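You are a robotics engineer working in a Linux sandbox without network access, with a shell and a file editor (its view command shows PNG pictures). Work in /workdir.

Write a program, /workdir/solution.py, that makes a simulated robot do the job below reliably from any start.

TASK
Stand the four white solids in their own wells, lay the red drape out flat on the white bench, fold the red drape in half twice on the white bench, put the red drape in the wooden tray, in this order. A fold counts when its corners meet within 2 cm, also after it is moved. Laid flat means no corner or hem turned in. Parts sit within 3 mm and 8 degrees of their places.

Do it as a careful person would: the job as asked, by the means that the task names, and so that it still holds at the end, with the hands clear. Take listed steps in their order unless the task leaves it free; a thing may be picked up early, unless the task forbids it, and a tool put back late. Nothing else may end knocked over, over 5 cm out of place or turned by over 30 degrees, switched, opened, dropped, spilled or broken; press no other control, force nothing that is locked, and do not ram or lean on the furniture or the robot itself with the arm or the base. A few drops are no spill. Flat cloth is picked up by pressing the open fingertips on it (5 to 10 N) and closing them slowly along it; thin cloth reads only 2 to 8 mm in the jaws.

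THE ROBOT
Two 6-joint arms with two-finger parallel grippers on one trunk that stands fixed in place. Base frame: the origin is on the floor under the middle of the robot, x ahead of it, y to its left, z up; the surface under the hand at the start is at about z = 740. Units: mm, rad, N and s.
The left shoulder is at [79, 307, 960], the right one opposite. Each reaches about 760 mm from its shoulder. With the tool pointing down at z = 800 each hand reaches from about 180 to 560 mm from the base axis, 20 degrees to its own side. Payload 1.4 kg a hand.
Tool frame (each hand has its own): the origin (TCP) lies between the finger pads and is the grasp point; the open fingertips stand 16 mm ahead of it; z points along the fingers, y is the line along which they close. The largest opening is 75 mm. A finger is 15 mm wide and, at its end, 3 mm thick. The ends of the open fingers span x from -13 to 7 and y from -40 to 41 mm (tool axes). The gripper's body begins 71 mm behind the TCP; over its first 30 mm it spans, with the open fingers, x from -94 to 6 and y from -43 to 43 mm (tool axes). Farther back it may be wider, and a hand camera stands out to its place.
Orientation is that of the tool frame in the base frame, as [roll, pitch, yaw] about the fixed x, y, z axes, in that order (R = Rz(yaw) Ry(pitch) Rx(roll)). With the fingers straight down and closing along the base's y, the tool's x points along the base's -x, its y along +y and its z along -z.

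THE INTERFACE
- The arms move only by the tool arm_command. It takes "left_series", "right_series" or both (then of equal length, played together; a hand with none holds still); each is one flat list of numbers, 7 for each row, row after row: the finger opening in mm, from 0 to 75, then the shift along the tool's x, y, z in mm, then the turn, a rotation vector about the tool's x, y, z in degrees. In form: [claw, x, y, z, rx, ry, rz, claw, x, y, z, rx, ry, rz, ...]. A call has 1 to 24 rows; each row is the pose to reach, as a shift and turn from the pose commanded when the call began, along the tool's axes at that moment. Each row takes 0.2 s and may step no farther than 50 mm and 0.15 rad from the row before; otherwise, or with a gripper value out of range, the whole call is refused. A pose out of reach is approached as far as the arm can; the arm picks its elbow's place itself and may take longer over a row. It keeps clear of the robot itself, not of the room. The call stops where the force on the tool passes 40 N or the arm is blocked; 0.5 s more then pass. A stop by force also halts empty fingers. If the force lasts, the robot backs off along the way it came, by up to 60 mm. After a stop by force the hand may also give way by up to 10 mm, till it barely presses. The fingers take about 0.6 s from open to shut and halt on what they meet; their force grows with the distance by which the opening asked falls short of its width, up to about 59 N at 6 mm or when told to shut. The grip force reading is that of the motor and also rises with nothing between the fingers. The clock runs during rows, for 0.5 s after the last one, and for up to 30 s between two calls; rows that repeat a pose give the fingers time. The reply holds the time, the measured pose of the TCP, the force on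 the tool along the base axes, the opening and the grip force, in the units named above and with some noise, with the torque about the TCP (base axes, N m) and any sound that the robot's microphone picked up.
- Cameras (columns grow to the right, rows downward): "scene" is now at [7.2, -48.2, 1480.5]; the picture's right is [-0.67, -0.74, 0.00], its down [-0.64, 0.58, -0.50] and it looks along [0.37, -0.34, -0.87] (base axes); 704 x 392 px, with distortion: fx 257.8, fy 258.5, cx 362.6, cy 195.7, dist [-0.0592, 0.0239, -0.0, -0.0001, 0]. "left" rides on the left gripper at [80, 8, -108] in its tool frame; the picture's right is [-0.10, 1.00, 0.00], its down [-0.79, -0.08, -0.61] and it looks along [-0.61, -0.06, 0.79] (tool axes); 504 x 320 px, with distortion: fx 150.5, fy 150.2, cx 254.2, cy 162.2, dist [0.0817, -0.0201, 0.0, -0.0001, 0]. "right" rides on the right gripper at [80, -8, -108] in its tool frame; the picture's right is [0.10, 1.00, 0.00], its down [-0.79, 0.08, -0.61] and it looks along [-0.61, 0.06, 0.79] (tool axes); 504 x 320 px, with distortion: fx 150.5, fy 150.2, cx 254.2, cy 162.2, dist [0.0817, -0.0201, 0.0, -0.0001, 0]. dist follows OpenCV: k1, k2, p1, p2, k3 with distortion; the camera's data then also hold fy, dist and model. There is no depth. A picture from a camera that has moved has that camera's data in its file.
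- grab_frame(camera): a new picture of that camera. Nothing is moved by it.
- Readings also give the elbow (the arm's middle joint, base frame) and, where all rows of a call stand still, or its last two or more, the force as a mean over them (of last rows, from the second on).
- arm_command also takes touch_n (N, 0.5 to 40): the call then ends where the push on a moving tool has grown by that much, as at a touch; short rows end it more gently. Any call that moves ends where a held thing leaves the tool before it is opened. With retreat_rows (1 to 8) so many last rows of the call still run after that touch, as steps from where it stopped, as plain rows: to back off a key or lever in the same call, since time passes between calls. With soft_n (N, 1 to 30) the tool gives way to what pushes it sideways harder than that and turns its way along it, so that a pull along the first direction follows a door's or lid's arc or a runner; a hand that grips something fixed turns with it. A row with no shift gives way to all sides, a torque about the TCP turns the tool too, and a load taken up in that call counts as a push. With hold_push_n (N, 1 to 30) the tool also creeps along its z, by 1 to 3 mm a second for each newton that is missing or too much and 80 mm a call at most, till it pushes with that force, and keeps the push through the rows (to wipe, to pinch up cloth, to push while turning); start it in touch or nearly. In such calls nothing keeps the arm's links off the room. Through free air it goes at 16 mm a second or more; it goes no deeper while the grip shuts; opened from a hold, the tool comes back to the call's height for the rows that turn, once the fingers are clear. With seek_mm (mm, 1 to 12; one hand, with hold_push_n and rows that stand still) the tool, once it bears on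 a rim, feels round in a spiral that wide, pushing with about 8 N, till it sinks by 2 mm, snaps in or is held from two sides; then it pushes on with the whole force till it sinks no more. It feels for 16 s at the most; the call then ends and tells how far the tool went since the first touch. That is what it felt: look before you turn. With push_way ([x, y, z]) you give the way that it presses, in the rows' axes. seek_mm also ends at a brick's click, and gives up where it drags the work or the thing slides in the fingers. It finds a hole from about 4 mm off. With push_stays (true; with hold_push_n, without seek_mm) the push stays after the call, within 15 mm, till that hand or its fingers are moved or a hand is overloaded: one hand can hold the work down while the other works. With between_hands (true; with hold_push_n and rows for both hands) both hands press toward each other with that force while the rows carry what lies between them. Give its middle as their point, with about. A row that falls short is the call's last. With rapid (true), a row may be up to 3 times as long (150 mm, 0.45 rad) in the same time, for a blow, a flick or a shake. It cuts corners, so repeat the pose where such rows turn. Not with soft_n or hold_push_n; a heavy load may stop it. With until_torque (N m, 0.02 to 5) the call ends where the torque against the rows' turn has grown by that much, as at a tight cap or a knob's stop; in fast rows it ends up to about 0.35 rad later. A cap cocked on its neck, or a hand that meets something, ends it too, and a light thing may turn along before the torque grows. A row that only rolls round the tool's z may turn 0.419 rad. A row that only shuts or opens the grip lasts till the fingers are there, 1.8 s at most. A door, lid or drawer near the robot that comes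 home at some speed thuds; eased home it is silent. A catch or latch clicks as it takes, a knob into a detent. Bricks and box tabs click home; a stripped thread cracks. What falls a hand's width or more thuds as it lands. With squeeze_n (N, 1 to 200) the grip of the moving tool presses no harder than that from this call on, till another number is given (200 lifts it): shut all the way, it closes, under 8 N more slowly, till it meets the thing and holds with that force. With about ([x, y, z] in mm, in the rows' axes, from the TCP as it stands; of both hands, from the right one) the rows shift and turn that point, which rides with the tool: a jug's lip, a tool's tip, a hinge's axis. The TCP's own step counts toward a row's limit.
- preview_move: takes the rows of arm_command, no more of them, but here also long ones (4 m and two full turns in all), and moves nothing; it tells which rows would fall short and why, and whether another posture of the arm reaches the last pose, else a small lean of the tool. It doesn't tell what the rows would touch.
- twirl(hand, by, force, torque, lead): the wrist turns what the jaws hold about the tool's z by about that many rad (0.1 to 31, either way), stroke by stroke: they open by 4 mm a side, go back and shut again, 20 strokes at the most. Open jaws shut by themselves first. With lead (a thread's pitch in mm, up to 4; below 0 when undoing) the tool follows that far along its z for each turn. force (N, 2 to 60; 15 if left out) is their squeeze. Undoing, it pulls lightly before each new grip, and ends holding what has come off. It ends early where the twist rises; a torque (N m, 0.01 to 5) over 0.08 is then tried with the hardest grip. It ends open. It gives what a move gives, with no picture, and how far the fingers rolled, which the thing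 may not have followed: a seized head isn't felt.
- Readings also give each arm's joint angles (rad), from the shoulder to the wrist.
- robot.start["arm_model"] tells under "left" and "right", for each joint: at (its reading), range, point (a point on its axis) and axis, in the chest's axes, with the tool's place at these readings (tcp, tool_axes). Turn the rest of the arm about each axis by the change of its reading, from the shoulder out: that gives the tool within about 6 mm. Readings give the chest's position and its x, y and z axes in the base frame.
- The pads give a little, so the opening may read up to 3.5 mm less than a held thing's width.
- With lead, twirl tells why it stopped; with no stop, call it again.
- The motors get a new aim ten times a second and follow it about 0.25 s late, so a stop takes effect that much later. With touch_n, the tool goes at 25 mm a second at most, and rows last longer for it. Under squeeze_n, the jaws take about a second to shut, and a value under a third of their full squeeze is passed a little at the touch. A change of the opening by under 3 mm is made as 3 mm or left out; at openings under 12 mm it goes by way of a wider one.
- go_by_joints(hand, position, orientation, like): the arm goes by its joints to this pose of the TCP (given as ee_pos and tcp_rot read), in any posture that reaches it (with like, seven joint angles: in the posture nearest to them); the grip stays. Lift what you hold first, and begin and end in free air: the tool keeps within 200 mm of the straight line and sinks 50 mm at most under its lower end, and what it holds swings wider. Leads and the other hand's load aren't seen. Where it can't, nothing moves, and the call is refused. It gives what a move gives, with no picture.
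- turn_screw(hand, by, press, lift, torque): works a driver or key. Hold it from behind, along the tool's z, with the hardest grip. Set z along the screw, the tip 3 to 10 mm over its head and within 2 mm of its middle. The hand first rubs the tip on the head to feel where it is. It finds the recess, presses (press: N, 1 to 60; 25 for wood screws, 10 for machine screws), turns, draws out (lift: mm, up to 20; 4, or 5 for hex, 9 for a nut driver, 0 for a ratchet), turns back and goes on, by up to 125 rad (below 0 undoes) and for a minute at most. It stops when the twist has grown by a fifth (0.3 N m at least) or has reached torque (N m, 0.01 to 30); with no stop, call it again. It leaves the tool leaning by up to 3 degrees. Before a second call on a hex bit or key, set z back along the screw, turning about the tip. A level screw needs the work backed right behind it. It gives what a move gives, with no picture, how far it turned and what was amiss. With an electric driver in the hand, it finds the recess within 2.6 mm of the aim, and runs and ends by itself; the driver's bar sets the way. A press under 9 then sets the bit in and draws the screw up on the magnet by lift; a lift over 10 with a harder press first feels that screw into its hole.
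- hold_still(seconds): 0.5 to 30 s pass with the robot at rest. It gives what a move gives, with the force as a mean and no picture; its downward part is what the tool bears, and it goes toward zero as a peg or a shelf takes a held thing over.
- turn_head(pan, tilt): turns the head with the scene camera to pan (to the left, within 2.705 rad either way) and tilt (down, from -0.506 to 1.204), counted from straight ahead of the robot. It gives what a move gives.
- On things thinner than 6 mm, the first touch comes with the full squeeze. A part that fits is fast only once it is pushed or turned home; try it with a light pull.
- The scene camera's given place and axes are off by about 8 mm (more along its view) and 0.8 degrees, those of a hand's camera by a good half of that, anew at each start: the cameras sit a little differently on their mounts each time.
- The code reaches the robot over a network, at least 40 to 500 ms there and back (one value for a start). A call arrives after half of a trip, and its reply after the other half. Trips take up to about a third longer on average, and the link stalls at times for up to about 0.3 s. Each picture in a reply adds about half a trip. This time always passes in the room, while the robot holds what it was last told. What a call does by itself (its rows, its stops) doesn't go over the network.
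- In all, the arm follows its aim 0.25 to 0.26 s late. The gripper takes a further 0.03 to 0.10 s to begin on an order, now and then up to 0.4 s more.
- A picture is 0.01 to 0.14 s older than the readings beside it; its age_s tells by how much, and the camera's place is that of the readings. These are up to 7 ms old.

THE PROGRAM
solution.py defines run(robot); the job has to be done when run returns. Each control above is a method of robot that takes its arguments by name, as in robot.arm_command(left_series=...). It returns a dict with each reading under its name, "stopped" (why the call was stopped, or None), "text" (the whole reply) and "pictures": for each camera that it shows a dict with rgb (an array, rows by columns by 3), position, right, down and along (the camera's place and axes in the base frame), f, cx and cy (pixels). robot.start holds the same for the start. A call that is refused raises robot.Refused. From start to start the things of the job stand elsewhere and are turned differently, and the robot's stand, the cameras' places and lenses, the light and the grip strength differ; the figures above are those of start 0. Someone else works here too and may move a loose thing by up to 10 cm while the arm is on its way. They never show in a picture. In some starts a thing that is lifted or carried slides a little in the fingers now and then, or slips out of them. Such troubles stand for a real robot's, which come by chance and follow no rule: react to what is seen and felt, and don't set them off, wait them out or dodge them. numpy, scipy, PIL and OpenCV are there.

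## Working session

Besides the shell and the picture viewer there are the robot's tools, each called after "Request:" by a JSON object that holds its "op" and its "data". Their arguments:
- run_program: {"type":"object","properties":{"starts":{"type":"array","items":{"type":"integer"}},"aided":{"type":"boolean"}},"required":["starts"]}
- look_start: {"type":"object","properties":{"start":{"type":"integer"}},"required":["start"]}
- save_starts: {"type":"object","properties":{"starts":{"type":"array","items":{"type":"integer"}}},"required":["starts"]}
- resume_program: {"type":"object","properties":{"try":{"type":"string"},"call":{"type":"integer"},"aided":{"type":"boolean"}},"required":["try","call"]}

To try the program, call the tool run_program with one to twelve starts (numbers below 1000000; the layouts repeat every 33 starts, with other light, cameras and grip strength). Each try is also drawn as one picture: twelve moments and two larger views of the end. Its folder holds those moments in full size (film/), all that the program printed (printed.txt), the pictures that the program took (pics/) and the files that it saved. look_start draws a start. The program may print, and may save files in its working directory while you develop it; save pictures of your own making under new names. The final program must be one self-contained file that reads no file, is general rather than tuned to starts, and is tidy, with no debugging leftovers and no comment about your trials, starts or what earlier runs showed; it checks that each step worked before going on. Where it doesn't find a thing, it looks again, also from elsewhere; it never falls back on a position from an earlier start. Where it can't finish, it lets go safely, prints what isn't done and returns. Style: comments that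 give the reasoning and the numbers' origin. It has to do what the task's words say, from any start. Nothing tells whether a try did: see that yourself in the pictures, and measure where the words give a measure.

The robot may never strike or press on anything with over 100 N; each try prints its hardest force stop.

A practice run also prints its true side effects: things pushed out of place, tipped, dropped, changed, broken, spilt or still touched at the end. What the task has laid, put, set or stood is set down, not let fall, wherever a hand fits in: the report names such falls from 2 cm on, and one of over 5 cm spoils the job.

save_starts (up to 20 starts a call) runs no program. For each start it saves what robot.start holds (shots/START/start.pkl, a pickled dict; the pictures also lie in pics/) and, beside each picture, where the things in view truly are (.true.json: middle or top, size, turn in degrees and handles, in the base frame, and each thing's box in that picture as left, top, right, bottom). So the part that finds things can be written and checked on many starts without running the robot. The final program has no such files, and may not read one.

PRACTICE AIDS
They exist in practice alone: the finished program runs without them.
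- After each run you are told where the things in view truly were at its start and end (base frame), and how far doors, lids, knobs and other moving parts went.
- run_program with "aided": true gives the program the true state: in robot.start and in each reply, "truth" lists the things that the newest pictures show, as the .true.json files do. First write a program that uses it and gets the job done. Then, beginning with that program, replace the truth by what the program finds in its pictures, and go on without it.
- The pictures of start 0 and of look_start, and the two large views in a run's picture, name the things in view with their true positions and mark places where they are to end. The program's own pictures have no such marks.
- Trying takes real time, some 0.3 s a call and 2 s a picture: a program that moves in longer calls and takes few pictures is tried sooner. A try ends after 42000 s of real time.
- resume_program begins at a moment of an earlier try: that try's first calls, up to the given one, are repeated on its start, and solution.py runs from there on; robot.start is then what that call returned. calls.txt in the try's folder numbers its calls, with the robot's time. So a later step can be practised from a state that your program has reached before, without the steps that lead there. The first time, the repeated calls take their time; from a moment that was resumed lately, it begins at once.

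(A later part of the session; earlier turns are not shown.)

```bash
cd /workdir && cat src/85_fold.py src/88_stow.py src/90_job.py
```

```text
# --------------------------------------------------------- folding the drape

HALF = DRAPE / 2
STRIP = Prism("drape", 4, HALF, 0.1, length=DRAPE)
TURNED_STRIP = Prism("drape", 4, DRAPE, 0.1, length=HALF)
PACKET = Prism("drape", 4, HALF, 0.1)  # its x axis points away from the last fold
DABS = 125.0  # from the middle of the once folded drape to the fingertips that slide it
MARGIN = 23
LAY = [([(135, 186), (55, 152), (-42, 42), (-62, 20), (-105, 20)], 45)]
GATHER = (36.0, 13.0), (20.0, 5.0)


def crowding(cell, sheet, tray):
    """A cost for the room that a sheet lacks."""
    corners = sheet.place(sheet.corners)
    lacks = [ROOM - room_round(sheet, [cell.holder]), ROOM / 2 - room_round(sheet, [cell.board]),
             ROOM - room_round(sheet, [tray]), ROOM - cell.edge_gap(corners).min(), 205 - corners[:, 0].min()]
    return np.square(np.maximum(lacks, 0) / 8).sum()


def side_middles(sheet):
    return sheet.p + np.outer((1, -1), sheet.depths[0] * sheet.R[:, 1])


class Folding:
    """The third step: two folds.

    Each time, both hands lift the middle line. The halves fall together by their weight, and
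    are drawn onto the bench as one. The corners are never pinched, so they stay flat.
    """

    def __init__(self, hands, site):
        self.cell, self.hands, self.site = hands.cell, hands, site

    def quad(self, yaw):
        return Quad(Outline(self.cell.glance()), yaw)

    def halve(self, yaw, goal, hang):
        """Lift the middle line, which lies across yaw, and lay the halves down with their free edge along goal's x."""
        cell, hands = self.cell, self.hands
        span = norm(fingertips(cell.left.goal) - fingertips(cell.right.goal))
        hands.raise_both(120, rest=0)
        hands.carry(hands.abreast(goal, span, (150, hang + 28)), rz(goal.yaw - yaw), step=20)
        span = hands.stretch(span + 30)
        cell.stay(cell.arms, 3)
        trace(cell, "hang", goal); keep(cell, site=(self.site.p, self.site.R), yaw=goal.yaw, goal=(goal.p, goal.R), span=span, hands=[(hands.bearing[a], hands.tilt[a]) for a in cell.arms])  # dev
        return self.lay(goal, span, hang)

    def lay(self, goal, span, hang):
        cell, hands = self.cell, self.hands
        # The descent begins shallow, so that a corner that hangs ahead is brushed back, not run over.
        for stations, tilt in LAY:
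            hands.carry(hands.abreast(goal, span, *stations), tilted(-goal.R[:, 0], tilt), step=16)
            if len(LAY) > 1: trace(cell, "lay", goal, cell.right)  # dev
        hands.release(-goal.R[:, 0], 24, np.outer((-20, -45), goal.R[:, 0]) + 12 * UP)
        quad = self.quad(goal.yaw)
        show(quad.outline.view, [], "folded"); trace(cell, "folded", goal, False); keep(cell, site=(self.site.p, self.site.R), yaw=goal.yaw)  # dev
        return quad

    def first(self):
        cell, quad = self.cell, self.quad(self.site.yaw)
        strips = [STRIP.at([x, self.site.p[1] + y, BENCH_Z], self.site.R)
                  for x, y in itertools.product(range(410, 451, 10), range(-100, 101, 10))]
        goal = min(strips, key=lambda strip: (
            crowding(cell, strip, cell.tray) + (strip.p[1] / 200) ** 2 + (strip.p[0] - 420) ** 2 / 900))
        self.halve(self.gather(quad, Pleat.margin), goal, HALF - 22)

    def turned_places(self, quad):
        """Where both hands get at the middle of the once folded drape side by side, the best first."""
        def cost(sheet):
            halfway = sheet.at((sheet.p + quad.p) / 2, rz((sheet.yaw + heading(quad.out[0])) / 2))
            return (sum(crowding(self.cell, place, self.cell.tray) for place in (sheet, halfway))
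                    + np.square([norm(sheet.p - quad.p) / 80, (sheet.yaw - 0.5) / 0.25, max(0, sheet.p[1] - 40) / 70]).sum())

        places = [TURNED_STRIP.at([x, quad.p[1] + y, BENCH_Z], rz(np.radians(yaw))) for x, y, yaw in itertools.product(
            range(380, 461, 20), range(-120, 121, 20), range(0, 46, 5))]
        for sheet in sorted(places, key=cost)[:200]:
            # It comes to lie a little off its aim.
            if all(self.hands.pair(*zip(middle_pleats(*side_middles(sheet.at(sheet.p + shift, rz(sheet.yaw + 0.1))))))
                   for shift in ([12, -12, 0], [12, 12, 0])):
                yield sheet

    def turn(self, quad, goal):
        """Press on both ends of the once folded drape and slide it round to goal."""
        cell, hands, yaw = self.cell, self.hands, heading(quad.middles[0] - quad.middles[2])
        grips = hands.pair(*([Dab(quad.p + side * DABS * level(yaw), level(way)) for way in np.arange(4) * np.pi / 4]
                             for side in (1, -1)))
        if not grips:
            raise Failed("the hands cannot both reach the folded drape")
        hands.approach(grips, quad.outline)
        hands.press(grips, 3)
        # The hands part a little, lest they push up a ridge.
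        hands.carry({arm: [at_height(quad.p + t * (goal.p - quad.p), BENCH_Z + 2)
                           + side * (DABS + 4 * t) * level(yaw + t * (goal.yaw - yaw)) for t in np.linspace(0, 1, 9)[1:]]
                     for arm, side in zip(cell.arms, (1, -1))}, rz(goal.yaw - yaw), step=12, push=-2 * UP)
        hands.raise_both(LIFT)

    def second(self):
        quad = self.quad(self.site.yaw)
        goal = next(self.turned_places(quad), None)
        if not goal:
            raise Failed("there is no room for the second fold")
        print("   turned", goal.p[:2], round(np.degrees(goal.yaw)))  # dev
        self.turn(quad, goal)
        keep(self.cell, site=(self.site.p, self.site.R), yaw=goal.yaw)  # dev
        return self.finish(goal.yaw)

    def gather(self, quad, margin):
        """Pleat the middle line of a quad; gives the yaw across it."""
        cell, hands = self.cell, self.hands
        grips = hands.pair(*zip(middle_pleats(*quad.middles[::2], (Pleat.margin, margin))))
        if not grips:
            raise Failed("the middle of the drape is out of reach")
        way = grips[0].pinch.way
        trace(cell, "before", STRIP.at(at_height(quad.p, BENCH_Z), rz(heading(way))), False)  # dev
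        hands.approach(grips, quad.outline)
        hands.press_exactly(grips, GATHER[0][1])
        for opening, force in GATHER:
            cell.stay(cell.arms, 3, push=-force * UP, claw=opening, rest=1)
        cell.play({arm: arm.line(arm.goal[0] + 1.5 * UP, rows=2) for arm in cell.arms})
        cell.stay(cell.arms, 2, claw=0.0)
        trace(cell, "shut", look=cell.right)  # dev
        hands.held = {grip.arm: grip for grip in grips}
        cell.play({grip.arm: grip.arm.line(*grip.pose(15), 7) for grip in grips})
        return heading(way)

    def finish(self, yaw):
        cell, quad = self.cell, self.quad(yaw)
        packets = [PACKET.at([x, y, BENCH_Z], rz(np.radians(turn)))
                   for x, y, turn in itertools.product(range(380, 421, 10), range(-240, 101, 20), range(0, 26, 5))]
        # Off to the right, the hands hold the drape more upright if it faces the robot.
        goal = min(packets, key=lambda packet: (
            sum(crowding(cell, packet.at(packet.place(x * level(0))), cell.tray) for x in (-30, 70))
            + np.square([packet.p[1] / 100, (packet.p[0] - 380) / 25, (packet.yaw + packet.p[1] / 800) / 0.15]).sum()))
        print("   packet", goal.p[:2], round(np.degrees(goal.yaw)))  # dev
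        self.halve(self.gather(quad, MARGIN), goal, HALF - 22)
        return goal.yaw
# --------------------------------------------------------- stowing the drape

BERTH = TRAY.across / 2 + 60 + HALF / 2  # from the tray's middle to the packet's; the slanted fingers need the 60 mm
TRAY_FLOOR = 5.0
OVER_RIM = 48.0  # the tray's rim is 28 mm high
DRAWN_TO = -66.0  # where the fingertips end on the tray's axis, when the packet is in its middle
SCOOPED = 30.0  # how far the lower fingers slide, from 17 mm before the packet's outline


def lip_grips(hands, ends, kind=Scoop, tray=None):
    """Grips on the two pleats by which the last fold was made, given the fold's ends; they still stand up as lips."""
    return hands.pair(*zip(middle_pleats(*ends, (Pleat.margin, MARGIN), kind)), tray=tray)


class Stowing:
    """The last step: both hands draw the packet by its last fold over the tray's rim.

    Hung up, it would fall apart, and drawn by one hand, its top layer creeps. The hands only work
    side by side toward the robot, so the packet is slid away and the tray is shifted in front of it.
    """

    def __init__(self, hands, yaw):
        self.cell, self.hands, self.yaw = hands.cell, hands, yaw

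    def quad(self, yaw):
        quad = Quad(Outline(self.cell.glance()), yaw)
        self.yaw = heading(quad.middles[3] - quad.middles[1])
        return quad

    def faced(self, tray, yaw):
        """The tray's frame on the bench, with the axis that is nearest to yaw as its x."""
        return tray.at(at_height(tray.p, BENCH_Z), rz(yaw + wrap(tray.yaw - yaw, np.pi / 2)))

    def is_workable(self, frame, tray):
        """Whether both hands get at the packet before a tray that stands so, and at the tray's near side."""
        stations = (BERTH - HALF / 2 + 12, 20, Scoop), (BERTH - HALF / 2 - 4, -20, Scoop), (DRAWN_TO + 10, 0, MiddlePleat)
        return all(lip_grips(self.hands, frame.place(np.array([[x, y + HALF / 2, 0], [x, y - HALF / 2, 0]])), kind, tray)
                   for x, y, kind in stations)

    def plan(self, start):
        """Where the tray and the holder are to stand, and where the packet is to lie."""
        cell, plans = self.cell, []
        for x, y, yaw in itertools.product(range(315, 391, 15), range(-400, 101, 25), np.radians(range(-20, 31, 5))):
            turn = wrap(yaw - cell.tray.yaw, np.pi / 2)
            tray = cell.tray.at([x, y, cell.tray.p[2]], rz(turn) @ cell.tray.R)
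            packet = PACKET.at(at_height(tray.p + BERTH * level(yaw), BENCH_Z), rz(yaw))
            reach = norm((near_hem(packet) - [arm.shoulder for arm in cell.arms])[:, :2]).max()
            cost = ((norm(tray.p - cell.tray.p) + norm(packet.p - start.p)) / 150 + abs(turn) / 0.5
                    + crowding(cell, packet, tray) + 3 * pinched(x - 310, 25) + 3 * pinched(LAY_REACH - reach, 70))
            plans += [(cost, tray, packet)] * bool(cost < np.inf)
        for _, tray, packet in sorted(plans, key=first):
            way = [packet.at(packet.p + t * (start.p - packet.p), rz(packet.yaw + t * (start.yaw - packet.yaw)))
                   for t in (0.0, 0.25, 0.5, 0.75)]
            cell.heap = cell.heap.at(at_height(packet.p, cell.heap.p[2]), packet.R)  # by the time the tray moves
            if (all(room_round(thing, way) > 10 for thing in (cell.tray, cell.board))
                    and cell.edge_gap(packet.place(packet.corners)).min() > 10 and can_slide(cell, cell.tray, tray)
                    and self.is_workable(self.faced(tray, packet.yaw), tray) and cell.shift_plan(cell.tray, tray)[0] > 0):
                holder = nearest_place(cell, cell.holder, 120,
                                       lambda goal: room_round(goal, way) > ROOM / (1 + 2 * (goal is cell.holder)))
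                if holder:
                    print("   berth", tray.p[:2], packet.p[:2], round(np.degrees(packet.yaw)), (holder.p - cell.holder.p)[:2])  # dev
                    return tray, holder, packet
        raise Failed("there is no room to draw the drape into the tray")

    def line_up(self, quad):
        cell, (tray, holder, packet) = self.cell, self.plan(PACKET.at(quad.p, rz(self.yaw)))
        cell.shift(cell.holder, holder)
        if norm(packet.p - quad.p) > 15 or abs(packet.yaw - self.yaw) > 0.1:
            self.hands.slide(quad.outline, quad.p, packet.p, packet.yaw - self.yaw)
            quad = self.quad(packet.yaw)
        if norm(packet.p - quad.p) < 30 and abs(packet.yaw - self.yaw) < 0.2:
            cell.shift(cell.tray, tray.at(tray.p + (quad.p - packet.p) * [1, 1, 0]))

    def pull(self, quad, frame):
        cell, hands = self.cell, self.hands
        grips = lip_grips(hands, quad.corners[1:3])
        if not grips:
            raise Failed("the folded drape is out of reach")
        hands.approach(grips, quad.outline)
        trace(cell, "over", frame, cell.right)  # dev
        hands.scoop(grips, SCOOPED)
        trace(cell, "clasped", frame, cell.right)  # dev
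        span, axis = norm(grips[0].pinch.p - grips[1].pinch.p), frame.R[:, 0]
        hands.carry({grip.arm: [grip.pinch.p + 5 * axis + 20 * UP, grip.pinch.p - 8 * axis + 38 * UP] for grip in grips}, step=10, rest=0)
        trace(cell, "lifted", frame, cell.right)  # dev
        hands.carry(hands.abreast(frame, span, (140, OVER_RIM), (DRAWN_TO + 40, OVER_RIM - 6), (DRAWN_TO, TRAY_FLOOR + 20)),
                    rz(frame.yaw - self.yaw), step=14)
        trace(cell, "drawn", frame, cell.right)  # dev
        self.yaw = frame.yaw
        hands.release(-axis, 26, [-14 * axis + 18 * UP])

    def iron(self, quad):
        """Pin the last fold with one fingertip of each hand, and stroke the top layer's slack out with the other."""
        ends = self.hands.pair(*([TrayParting(corner + 20 * unit(quad.middles[1] - corner) - 12 * quad.out[1], quad.out[1])]
                                 for corner in quad.corners[1:3]))
        if ends:
            # With half this force, the packet slides along.
            self.hands.iron(ends, 20, 3.5, quad.outline)

    def run(self):
        cell = self.cell
        for _ in range(8):
            quad = self.quad(self.yaw)
            frame = self.faced(cell.tray, self.yaw)
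            beyond = abs((quad.outline.points - frame.p) @ frame.R)[:, :2].max()
            ahead, aside, _ = (quad.p - frame.p) @ frame.R
            show(quad.outline.view, [cell.tray], "stow"); trace(cell, "stow", frame, False); print("   beyond %.0f ahead %.0f aside %.0f turn %.2f" % (beyond, ahead - BERTH, aside, self.yaw - frame.yaw)); keep(cell, site=(SHEET.p, SHEET.R), yaw=self.yaw)  # dev
            if beyond < 138:
                return self.iron(quad)
            if -15 < ahead - BERTH < 25 and abs(aside) < 25 and abs(self.yaw - frame.yaw) < 0.2:
                self.pull(quad, frame)
            else:
                self.line_up(quad)
        raise Failed("the drape would not lie within the tray")
# -------------------------------------------------------------------- the job

STEPS = ["stand the solids in their wells", "lay the drape out flat", "fold the drape twice",
         "put the drape in the tray"]
ATTEMPTS = 3


class Job:
    """The steps in their order, each begun again when it goes wrong."""

    def __init__(self, robot):
        self.cell = Cell(robot)
        self.hands = Hands(self.cell)
        self.seating, self.spreading = Seating(self.cell), Spreading(self.hands)
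        self.done = 0  # how many of the steps

    def persist(self, step):
        """Run a step, and again as long as it fails before it has disturbed the drape."""
        for _ in range(3):
            try:
                return step()
            except Moved as trouble:
                print(f"Looking again: {trouble}.")
                self.hands.give_up(self.spreading.site)
        raise Failed("the drape could not be gripped")

    def drape(self):
        for _ in range(ATTEMPTS):
            self.done = 1
            self.spreading.run()
            try:
                self.done, folding = 2, Folding(self.hands, self.spreading.site)
                sides("flat")  # dev
                self.persist(folding.first)
                sides("fold1")  # dev
                stowing = Stowing(self.hands, self.persist(folding.second))
                self.done = 3
                sides("fold2")  # dev
                self.persist(stowing.run)
                self.done = 4
                self.cell.glance(); sides("end")  # dev
                return
            except Failed as trouble:
                print(f"Laying the drape out again: {trouble}.")
                self.hands.give_up(self.spreading.site)
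        raise Failed("the drape did not come out right in any attempt")

    def work(self):
        self.cell.survey()
        self.seating.run()
        print("SEATED call", SPY[0].calls, "real %.0f" % (time.time() - T0)); keep(self.cell)  # dev
        self.drape()

    def free_hands(self):
        """After a step has been given up: let go of what is still held, and stand clear."""
        if any(arm.claw == 0 for arm in self.cell.arms):
            self.hands.give_up(self.spreading.site)
        self.cell.park(self.cell.arms)

    def put_back(self, thing):
        """Slide the tray or the holder back to where it stood."""
        cell, home = self.cell, self.cell.homes.get(thing and thing.name)
        if home:
            cell.glance()
            if norm(thing.p - home.p) > 30 or abs(wrap(thing.yaw - home.yaw)) > 0.3:
                cell.shift(thing, home)
                if thing is cell.holder and self.done:
                    self.seating.finish()

    def run(self):
        cell = self.cell
        for part in (self.work, self.free_hands, lambda: self.put_back(cell.tray),
                     lambda: self.put_back(cell.holder), self.free_hands):
            try:
                part()
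            except (Failed, cell.robot.Refused) as trouble:
                print(f"Giving this up: {trouble}.")
                print(traceback.format_exc())  # dev
        print("Not done: " + "; ".join(STEPS[self.done:]) + "." if self.done < len(STEPS) else "All steps are done.")


def run(robot):
    Job(robot).run()
```

```bash
cd /workdir && cat src/70_see_drape.py src/x_dev.py src/x_drape.py src/x_job.py
```

```text
# ---------------------------------------------------------- seeing the drape

CLOTH_Z = BENCH_Z + 1.5
OUTLINE_STEP = 2.0
ZOOM = 3  # outlines are traced in a picture enlarged so many times


def cloth_mask(view):
    """The drape in the enlarged picture, cut where its colour is half blended with the ground's."""
    # This mix of the colours is near zero for white, grey, wood and blue alike.
    redness = view.colour @ np.float32([1, -2, 1])
    core = cv2.morphologyEx(np.uint8(view.red & (redness > 0.05)), cv2.MORPH_OPEN, disc(1))
    share = redness / np.maximum(cv2.dilate(cv2.blur(redness, (3, 3)), disc(2)), 0.05)
    share = np.maximum(share * cv2.dilate(core, disc(2)), cv2.erode(core, disc(1)))
    return np.uint8(cv2.resize(share, None, fx=ZOOM, fy=ZOOM, interpolation=cv2.INTER_LINEAR) > 0.5)


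def fit_line(points):
    """A point on the best line, its direction from the first point on, and the scatter about it."""
    middle = points.mean(0)
    _, spread, axes = np.linalg.svd(points - middle, full_matrices=False)
    return middle, axes[0] * np.sign(axes[0] @ (points[-1] - points[0])), spread[1] / len(points) ** 0.5


def crossing(one, other):
    """Where two fitted lines meet."""
    return one[0] + one[1] * np.linalg.lstsq(np.array([one[1], -other[1]]).T, other[0] - one[0], rcond=None)[0][0]


class Tip:
    """A place where an outline juts out, with the two edges that lead away from it."""

    def __init__(self, outline, index):
        self.index = index
        runs = [outline.run(index, way * DRAPE) for way in (1, -1)]
        # The picture's blur rounds off the first few millimetres.
        lines = [fit_line(run[3:22]) for run in runs]
        _, self.hems, scatters = zip(*lines)
        self.angle = np.arccos(np.clip(np.dot(*self.hems), -1, 1))
        self.bluntness = norm(crossing(*lines) - runs[0][0])
        self.p = crossing(*lines) if self.bluntness < 7 else runs[0][0]
        self.scatter = max(scatters)
        self.lengths = [self.smooth_length(run) for run in runs]
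        inside = self.p + np.mgrid[8:41:4, 8:41:4].reshape(2, -1).T @ np.array(self.hems)
        self.roughness = np.log(sample(outline.view.grey, outline.view.project(inside)) + 0.02).std()
        doubts = [(self.angle - np.pi / 2) / 0.2, self.bluntness / 10, self.scatter / 1.0, self.roughness / 0.1,
                  60 / sum(self.lengths)]
        self.cornerness = 1 / (1 + np.square(doubts).sum() ** 2)

    @staticmethod
    def smooth_length(run):
        """How far an edge goes on without a kink."""
        ways = unit(run[10:] - run[3:-7])
        kinks = np.append((ways[7:] * ways[:-7]).sum(1) < np.cos(0.4), True)
        return (kinks.argmax() + 12) * OUTLINE_STEP


class Outline:
    """The drape's outline in a view, as points on the bench, anticlockwise."""

    def __init__(self, view):
        self.view = view
        contours = cv2.findContours(cloth_mask(view), cv2.RETR_EXTERNAL, cv2.CHAIN_APPROX_NONE)[0]
        contour = max(contours, key=cv2.contourArea, default=())
        if len(contour) < 60 * ZOOM:
            raise Failed("the drape is not to be seen")
        points = view.on_plane((contour[:, 0] + 0.5) / ZOOM - 0.5, CLOTH_Z)
        points = np.clip(np.mean([np.roll(points, k, 0) for k in range(-2, 3)], 0), -1200, 1200)
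        area = cv2.contourArea(np.float32(points[:, :2]), oriented=True)
        points, self.area = points[::1 if area > 0 else -1], abs(area)
        way = np.cumsum(norm(points - np.roll(points, 1, 0)))
        stops = np.arange(0, way[-1], OUTLINE_STEP)
        self.points = np.array([np.interp(stops, way, k, period=way[-1]) for k in points.T]).T

    def run(self, index, length):
        """The points from index on for so many mm, clockwise if that is below zero."""
        steps = np.sign(length) * np.arange(abs(length) / OUTLINE_STEP)
        return self.points[(index + steps.astype(int)) % len(self.points)]

    def tips(self):
        ahead, behind = (unit(np.roll(self.points, k, 0) - self.points) for k in (-9, 9))
        turn = np.arctan2(np.cross(ahead, behind)[:, 2], -(ahead * behind).sum(1))
        sharpest = turn >= np.max([np.roll(turn, k) for k in range(-9, 10)], 0)
        seen = sample(cv2.erode(self.view.open, disc(2)), self.view.project(self.points)) > 0
        return [Tip(self, i) for i in np.flatnonzero(sharpest & seen & (turn > 0.45))]

    def end(self, way):
        """The tip that lies farthest that way."""
        return Tip(self, (self.points @ way).argmax())

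    def lack(self, place):
        """How far a place lies outside the outline."""
        return -cv2.pointPolygonTest(np.float32(self.points[:, :2]), tuple(place[:2]), True)

    def agreement(self, view, place):
        """How well another view agrees on the cloth round a place: its overlap over the union."""
        spots = at_height(place, CLOTH_Z) + np.mgrid[-90:91:6, -90:91:6, 0:1].reshape(3, -1).T
        (was_red, was_bare), (is_red, is_bare) = (sample(np.dstack([v.red & v.open, v.bench]), v.project(spots)).T
                                                  for v in (self.view, view))
        overlap = (was_red & is_red).sum() + 1
        return overlap / (overlap + (was_red & is_bare | was_bare & is_red).sum())

    def offset(self, view, place):
        """By how much another view shows the edges round a place shifted."""
        out = np.cross(unit(np.roll(self.points, -4, 0) - np.roll(self.points, 4, 0)), UP)
        near, steps = norm(self.points - place).argsort()[:120], np.arange(-18, 19)
        pixels = view.project(self.points[near, None] + steps[:, None] * out[near, None])
        red, bare = sample(view.red & view.open, pixels) > 0, sample(view.bench, pixels) > 0
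        clear = red[:, :2].all(1) & bare[:, -2:].all(1) & ((red | bare).sum(1) > len(steps) - 5)
        normals, misses = out[near][clear, :2], (red.sum(1) - bare.sum(1))[clear] / 2
        fit = least_squares(lambda shift: np.append(normals @ shift - misses, shift / 2), np.zeros(2), loss="soft_l1")
        return np.append(fit.x, 0)

    def bare(self, frame):
        """The points that have the bench beside them, not a hand, and the outward normals there, in a frame."""
        out = np.cross(unit(np.roll(self.points, -4, 0) - np.roll(self.points, 4, 0)), UP)
        bare = sample(self.view.bench, self.view.project(self.points + 10 * out)) > 0
        return (self.points[bare] - frame.p) @ frame.R, out[bare] @ frame.R

    def find_end(self, guess, width):
        """The frame in the middle of a straight end of the drape, x pointing away from the cloth.

        Hands may hide the corners, so it is fitted to the end's edge and to the side edges next to it.
        """
        frame = guess
        for reach in (75, 25, 10):
            (x, y, _), (ahead, aside, _) = (table.T for table in self.bare(frame))
            on_end = (ahead > 0.85) & (abs(x) < reach) & (abs(y) < width / 2 + reach)
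            if on_end.sum() < width / 4 / OUTLINE_STEP:
                raise Failed("the end of the drape does not lie where it should")
            slope, shift = siegelslopes(x[on_end], y[on_end])
            near = abs(x - shift - slope * y + 50) < 40
            offsets = [(y + slope * (x - shift - slope * y) - side * width / 2)[near & (side * aside > 0.85)]
                       for side in (1, -1)]
            offsets = [np.median(o[abs(o) < reach]) for o in offsets if (abs(o) < reach).sum() > 5]
            if not offsets:
                raise Failed("the sides of the drape are hidden")
            middle = np.mean(offsets)
            frame = frame.at(frame.place(np.array([shift + slope * middle, middle, 0])), frame.R @ rz(-np.arctan(slope)))
        return frame


class Quad:
    """Four corners fitted to an outline, anticlockwise from the far left one as seen along yaw."""

    def __init__(self, outline, yaw):
        self.outline = outline
        box = cv2.boxPoints(cv2.minAreaRect(np.float32(outline.points[:, :2])))
        ways = sorted(box - box.mean(0), key=lambda way: (heading(way) - yaw) % (2 * np.pi))
        # Each corner is the point that lies farthest out between the box's two sides there.
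        ends = [(outline.points[:, :2] @ (unit(way - ways[i - 1]) + unit(way - ways[i - 3]))).argmax()
                for i, way in enumerate(ways)]
        runs = [outline.run(a, max(30, (b - a) % len(outline.points)) * OUTLINE_STEP)
                for a, b in zip(ends, np.roll(ends, -1))]
        # The sides' ends are left out, so that a corner that is turned in is found where it belongs.
        self.corners = np.array([crossing(*(fit_line(run[len(run) // 9:len(run) * 2 // 5])
                                            for run in (runs[i - 1][::-1], runs[i]))) for i in range(4)])
        sides = np.roll(self.corners, -1, 0) - self.corners
        self.p, self.lengths, self.out = self.corners.mean(0), norm(sides), np.cross(unit(sides), UP)
        self.middles = self.corners + sides / 2
        self.blunt = np.array([outline.lack(corner) for corner in self.corners])
        self.waves = np.array([abs((run[len(run) // 9:-len(run) // 9] - corner) @ out).max()
                               for run, corner, out in zip(runs, self.corners, self.out)])
        print("   quad", self.p[:2], "len", self.lengths, "blunt", self.blunt, "waves", self.waves, "area %.3f" % (outline.area / DRAPE ** 2))  # dev
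import os, pickle, time, traceback
np.set_printoptions(precision=1, suppress=True, linewidth=170)
T0, LIMIT = time.time(), 3300
_log = open("log.txt", "w")
_texts = open("texts.txt", "w")
def print(*a):
    _log.write(" ".join(map(str, a)).replace(".0,", ",").replace(".0]", "]") + "\n"); _log.flush()
TRUTH, SPY = {}, []
START = int(os.getcwd().split("start")[-1].split("_")[0]) if "start" in os.getcwd() else -1
def show(view, things, tag, points=(), scale=2):
    im = cv2.resize(np.clip(view.colour[..., ::-1] * 215, 0, 255).astype(np.uint8), None, fx=scale, fy=scale, interpolation=cv2.INTER_CUBIC)
    sets = [t.place(t.edges(view.p)[0]) for t in things if t] + [np.reshape(p, (-1, 3)) for p in points]
    for P, col in zip(sets, itertools.cycle([(0, 255, 0), (255, 0, 0), (0, 255, 255), (255, 0, 255), (255, 255, 0)])):
        for u in view.project(P):
            if abs(u).max() < 5000: cv2.circle(im, tuple(int(round(16 * ((x + .5) * scale - .5))) for x in u), 16 if len(P) > 8 else 40, col, -1, cv2.LINE_AA, 4)
    name = "dbg_%03d_%s" % (SPY[0].calls, tag); cv2.imwrite(name + ".jpg", im)
    v = copy.copy(view); v.evidence = {}; v.colour = v.colour.astype(np.float16); v.grey = None
    pickle.dump(dict(view={k: x for k, x in v.__dict__.items() if k != "camera"}, things=[(t.name, t.p, t.R) for t in things if t], points=points, truth=dict(TRUTH)), open(name + ".pkl", "wb"))
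def miss(solid):
    t = next((t for n, t in TRUTH.items() if n.endswith(solid.name) and "centre" in t), None)
    return t and "vs truth %s tilt %.0f/%d" % (solid.p - t["centre"], np.degrees(np.arccos(min(1, solid.R[2, 2]))), t["tilt"])
class Spy:
    """Counts calls and keeps the truth."""
    def __init__(self, robot):
        self._r = robot; self.start = robot.start; self.Refused = robot.Refused; self.calls = 0; self.truth = TRUTH; SPY.append(self); self._see(robot.start)
    def _see(self, r):
        self.truth.update({t["name"]: t for t in r.get("truth") or []})
    def __getattr__(self, name):
        f = getattr(self._r, name)
        def call(**kw):
            if time.time() - T0 > LIMIT: raise TimeoutError("dev limit")
            self.calls += 1; r = f(**kw); self._see(r)
            _texts.write("%d %s %r\n" % (self.calls, name, {k: v for k, v in r.items() if k in ("text", "stopped")})); _texts.flush()
            return r
        return call
def run(robot):
    try: main(Spy(robot))
    except Exception: print(traceback.format_exc())
    print("real %.0f" % (time.time() - T0))
def drape(tag=""):
    d = TRUTH.get("red drape")
    if d: print("DRAPE", tag, d["own_corners"], "open", d["lies_open"], "top", d["top_z"], "call", SPY[0].calls, "real %.0f" % (time.time() - T0))
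def keep(cell, **more):
    g = cell.first_glance, cell.robot, cell.reply; cell.first_glance = cell.robot = cell.reply = None
    def plain(o):
        if isinstance(o, (Arm, Camera, Prism)): return {k: v for k, v in o.__dict__.items() if k != "arm"}
    pickle.dump(dict(arms=[plain(a) for a in cell.arms], cams=[plain(c) for c in cell.cameras.values()], things={k: plain(getattr(cell, k)) for k in ("holder", "tray", "board", "bench")},
                     solids={k: (s.p, s.R) for k, s in cell.solids.items()}, seated=cell.seated, homes={k: (s.p, s.R) for k, s in cell.homes.items()}, more=more), open("keep_%03d.pkl" % SPY[0].calls, "wb"))
    cell.first_glance, cell.robot, cell.reply = g
def restore(robot, run, call):
    d = pickle.load(open("/workdir/runs/%s/keep_%03d.pkl" % (run, call), "rb")); robot.calls = call
    robot.start = dict(pickle.load(open("/workdir/shots/0/start.pkl", "rb")), **{k: v for k, v in robot.start.items() if k != "pictures"})
    c = Cell(robot)
    for o, s in zip(c.arms + list(c.cameras.values()), d["arms"] + d["cams"]): o.__dict__.update(s)
    for k, s in d["things"].items(): o = copy.copy(HOLDER); o.__dict__.update(s); setattr(c, k, o)
    shapes = {s.name: s for s in SOLIDS + [HOLDER, TRAY]}
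    c.solids = {k: shapes[k].at(*v) for k, v in d["solids"].items()}; c.homes = {k: shapes[k].at(*v) for k, v in d["homes"].items()}; c.seated = d["seated"]
    return c, d["more"]
def own(): return np.array(TRUTH["red drape"]["own_corners"], float) * [1, 1, 0] + BENCH_Z * UP
def variant():
    v = open("/tmp/variants").read().split("\n"); open("/tmp/variants", "w").write("\n".join(v[1:])); print("VARIANT", v[0]); return eval("dict(%s)" % v[0])
def tips(cell): print("     tips", *[fingertips(a.pose) for a in cell.arms if a.claw == 0], [a.width for a in cell.arms if a.claw == 0])
def is_corner(p): return "red drape" in TRUTH and "".join(str(i) for i, d in enumerate(norm(own() - p)) if d < 25)
def gaps(n, R):
    """Where the corners lie from the lowest one, in axes R (x toward the free hems)."""
    if "red drape" not in TRUTH: return
    o = np.array(TRUTH["red drape"]["own_corners"], float) @ R
    if n == 1:
        o = o[np.argsort(-o[:, 1])]; pairs = [p[np.argsort(p[:, 2])] for p in (o[:2], o[2:])]
        print("GAPS1", *[(p[1] - p[0]).round() for p in pairs], "worst %.0f" % max(norm(p[1] - p[0]) for p in pairs))
    else:
        o = o[np.argsort(o[:, 2])]; print("GAPS%d" % n, *(o[1:] - o[0]).round(), "worst %.0f xy %.0f" % (cdist(o, o).max(), cdist(o[:, :2], o[:, :2]).max()))
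def inframe(cell, f):
    if "red drape" in TRUTH: print("   FRAME corners", *((np.array(TRUTH["red drape"]["own_corners"]) - f.p) @ f.R).round(), "tips", *[((fingertips(a.pose) - f.p) @ f.R).round() for a in cell.arms if a.claw == 0])
def layers(spine):
    if "red drape" in TRUTH:
        o = np.array(TRUTH["red drape"]["own_corners"], float) @ rz(heading(-spine))
        print("GAPS3", *(o - o.mean(0)).round(), "worst %.0f" % cdist(o, o).max())
FRAME = []
def trace(cell, tag, frame=None, look=None):
    """Corners in their own order, in a frame."""
    if frame is not None: FRAME[:] = [frame]
    if "red drape" not in TRUTH: return
    f = FRAME[0]
    if look is not False: show(cell.look(*([look] if look else [])), [], tag)
    o = (np.array(TRUTH["red drape"]["own_corners"], float) - f.p) @ f.R
    s = lambda v: ",".join("%d" % round(x) for x in v)
    print("T", tag, "x", s(o[:, 0]), "y", s(o[:, 1]), "z", s(o[:, 2]), "top %d" % (TRUTH["red drape"]["top_z"] - 740), *["tip %s w%.1f" % (s((fingertips(a.pose) - f.p) @ f.R), a.width) for a in cell.arms if a.pose[0][2] < 800 or a.claw == 0],
          "WORST %d" % cdist(o, o).max() if cdist(o, o).max() < 100 else "")
def sides(tag):
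    if "red drape" not in TRUTH: return
    d = TRUTH["red drape"]; o = np.array(d["own_corners"], float); s = norm(o - np.roll(o, -1, 0))
    v = s.round() if tag == "flat" else np.sort(s)[:2].round() if tag == "fold1" else round(cdist(o, o).max())
    print("RESULT", tag, v, "z", o[:, 2] - 740, "top", d["top_z"] - 740, "open", d["lies_open"], "call", SPY[0].calls, "real %.0f" % (time.time() - T0))
def unseated(cell):
    """Practice without the first step: the solids on the board are obstacles."""
    if not cell.seated:
        for s in SOLIDS:
            t = next((t for n, t in TRUTH.items() if n.endswith(s.name) and "centre" in t), None)
            if t: cell.solids[s.name] = s.at(np.array(t["centre"], float))


def main(robot):
    globals().update(ATTEMPTS=1, ROUNDS=7, LIMIT=1900)
    exec(dict(l.split(" ", 1) for l in open("/tmp/bystart").read().strip().split("\n")).get(str(START), ""), globals())
    job = Job(robot); job.seating.run = job.seating.finish = lambda: unseated(job.cell); job.put_back = lambda thing: None
    try: job.run()
    finally: print("DONE", job.done, "calls", robot.calls)


def main(robot):
    v = variant(); exec(v.get("x", ""), globals())
    c, more = restore(robot, v["run"], v["call"]); unseated(c)
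    job = Job.__new__(Job); job.cell = c; job.hands = Hands(c); job.spreading = Spreading(job.hands); job.spreading.site = SHEET.at(*more["site"])
    job.spreading.by_hem = more.get("by_hem", 0)
    if "site" in v: job.spreading.site.p[:2] = v["site"]
    f = Folding(job.hands, job.spreading.site); spine = more.get("yaw", 0)
    if "e" in v["do"]: h = job.hands; L, R = c.arms; globals().update(locals()); exec(open("/tmp/exp.py").read(), globals())
    if "s" in v["do"]: job.spreading.run()
    if "1" in v["do"]: job.persist(f.first)
    if "2" in v["do"]: spine = job.persist(f.second)
    if "f" in v["do"]: spine = f.finish(more["yaw"])
    if "l" in v["do"]:
        for a, (b, t) in zip(c.arms, more["hands"]): job.hands.bearing[a], job.hands.tilt[a], job.hands.held[a] = b, t, None
        f.lay(STRIP.at(*more["goal"]), more["span"], HALF - 22)
    if "t" in v["do"]: job.persist(Stowing(job.hands, spine).run)
    if "b" in v["do"]: job.put_back(c.tray); trace(c, "back", c.tray, False)
```

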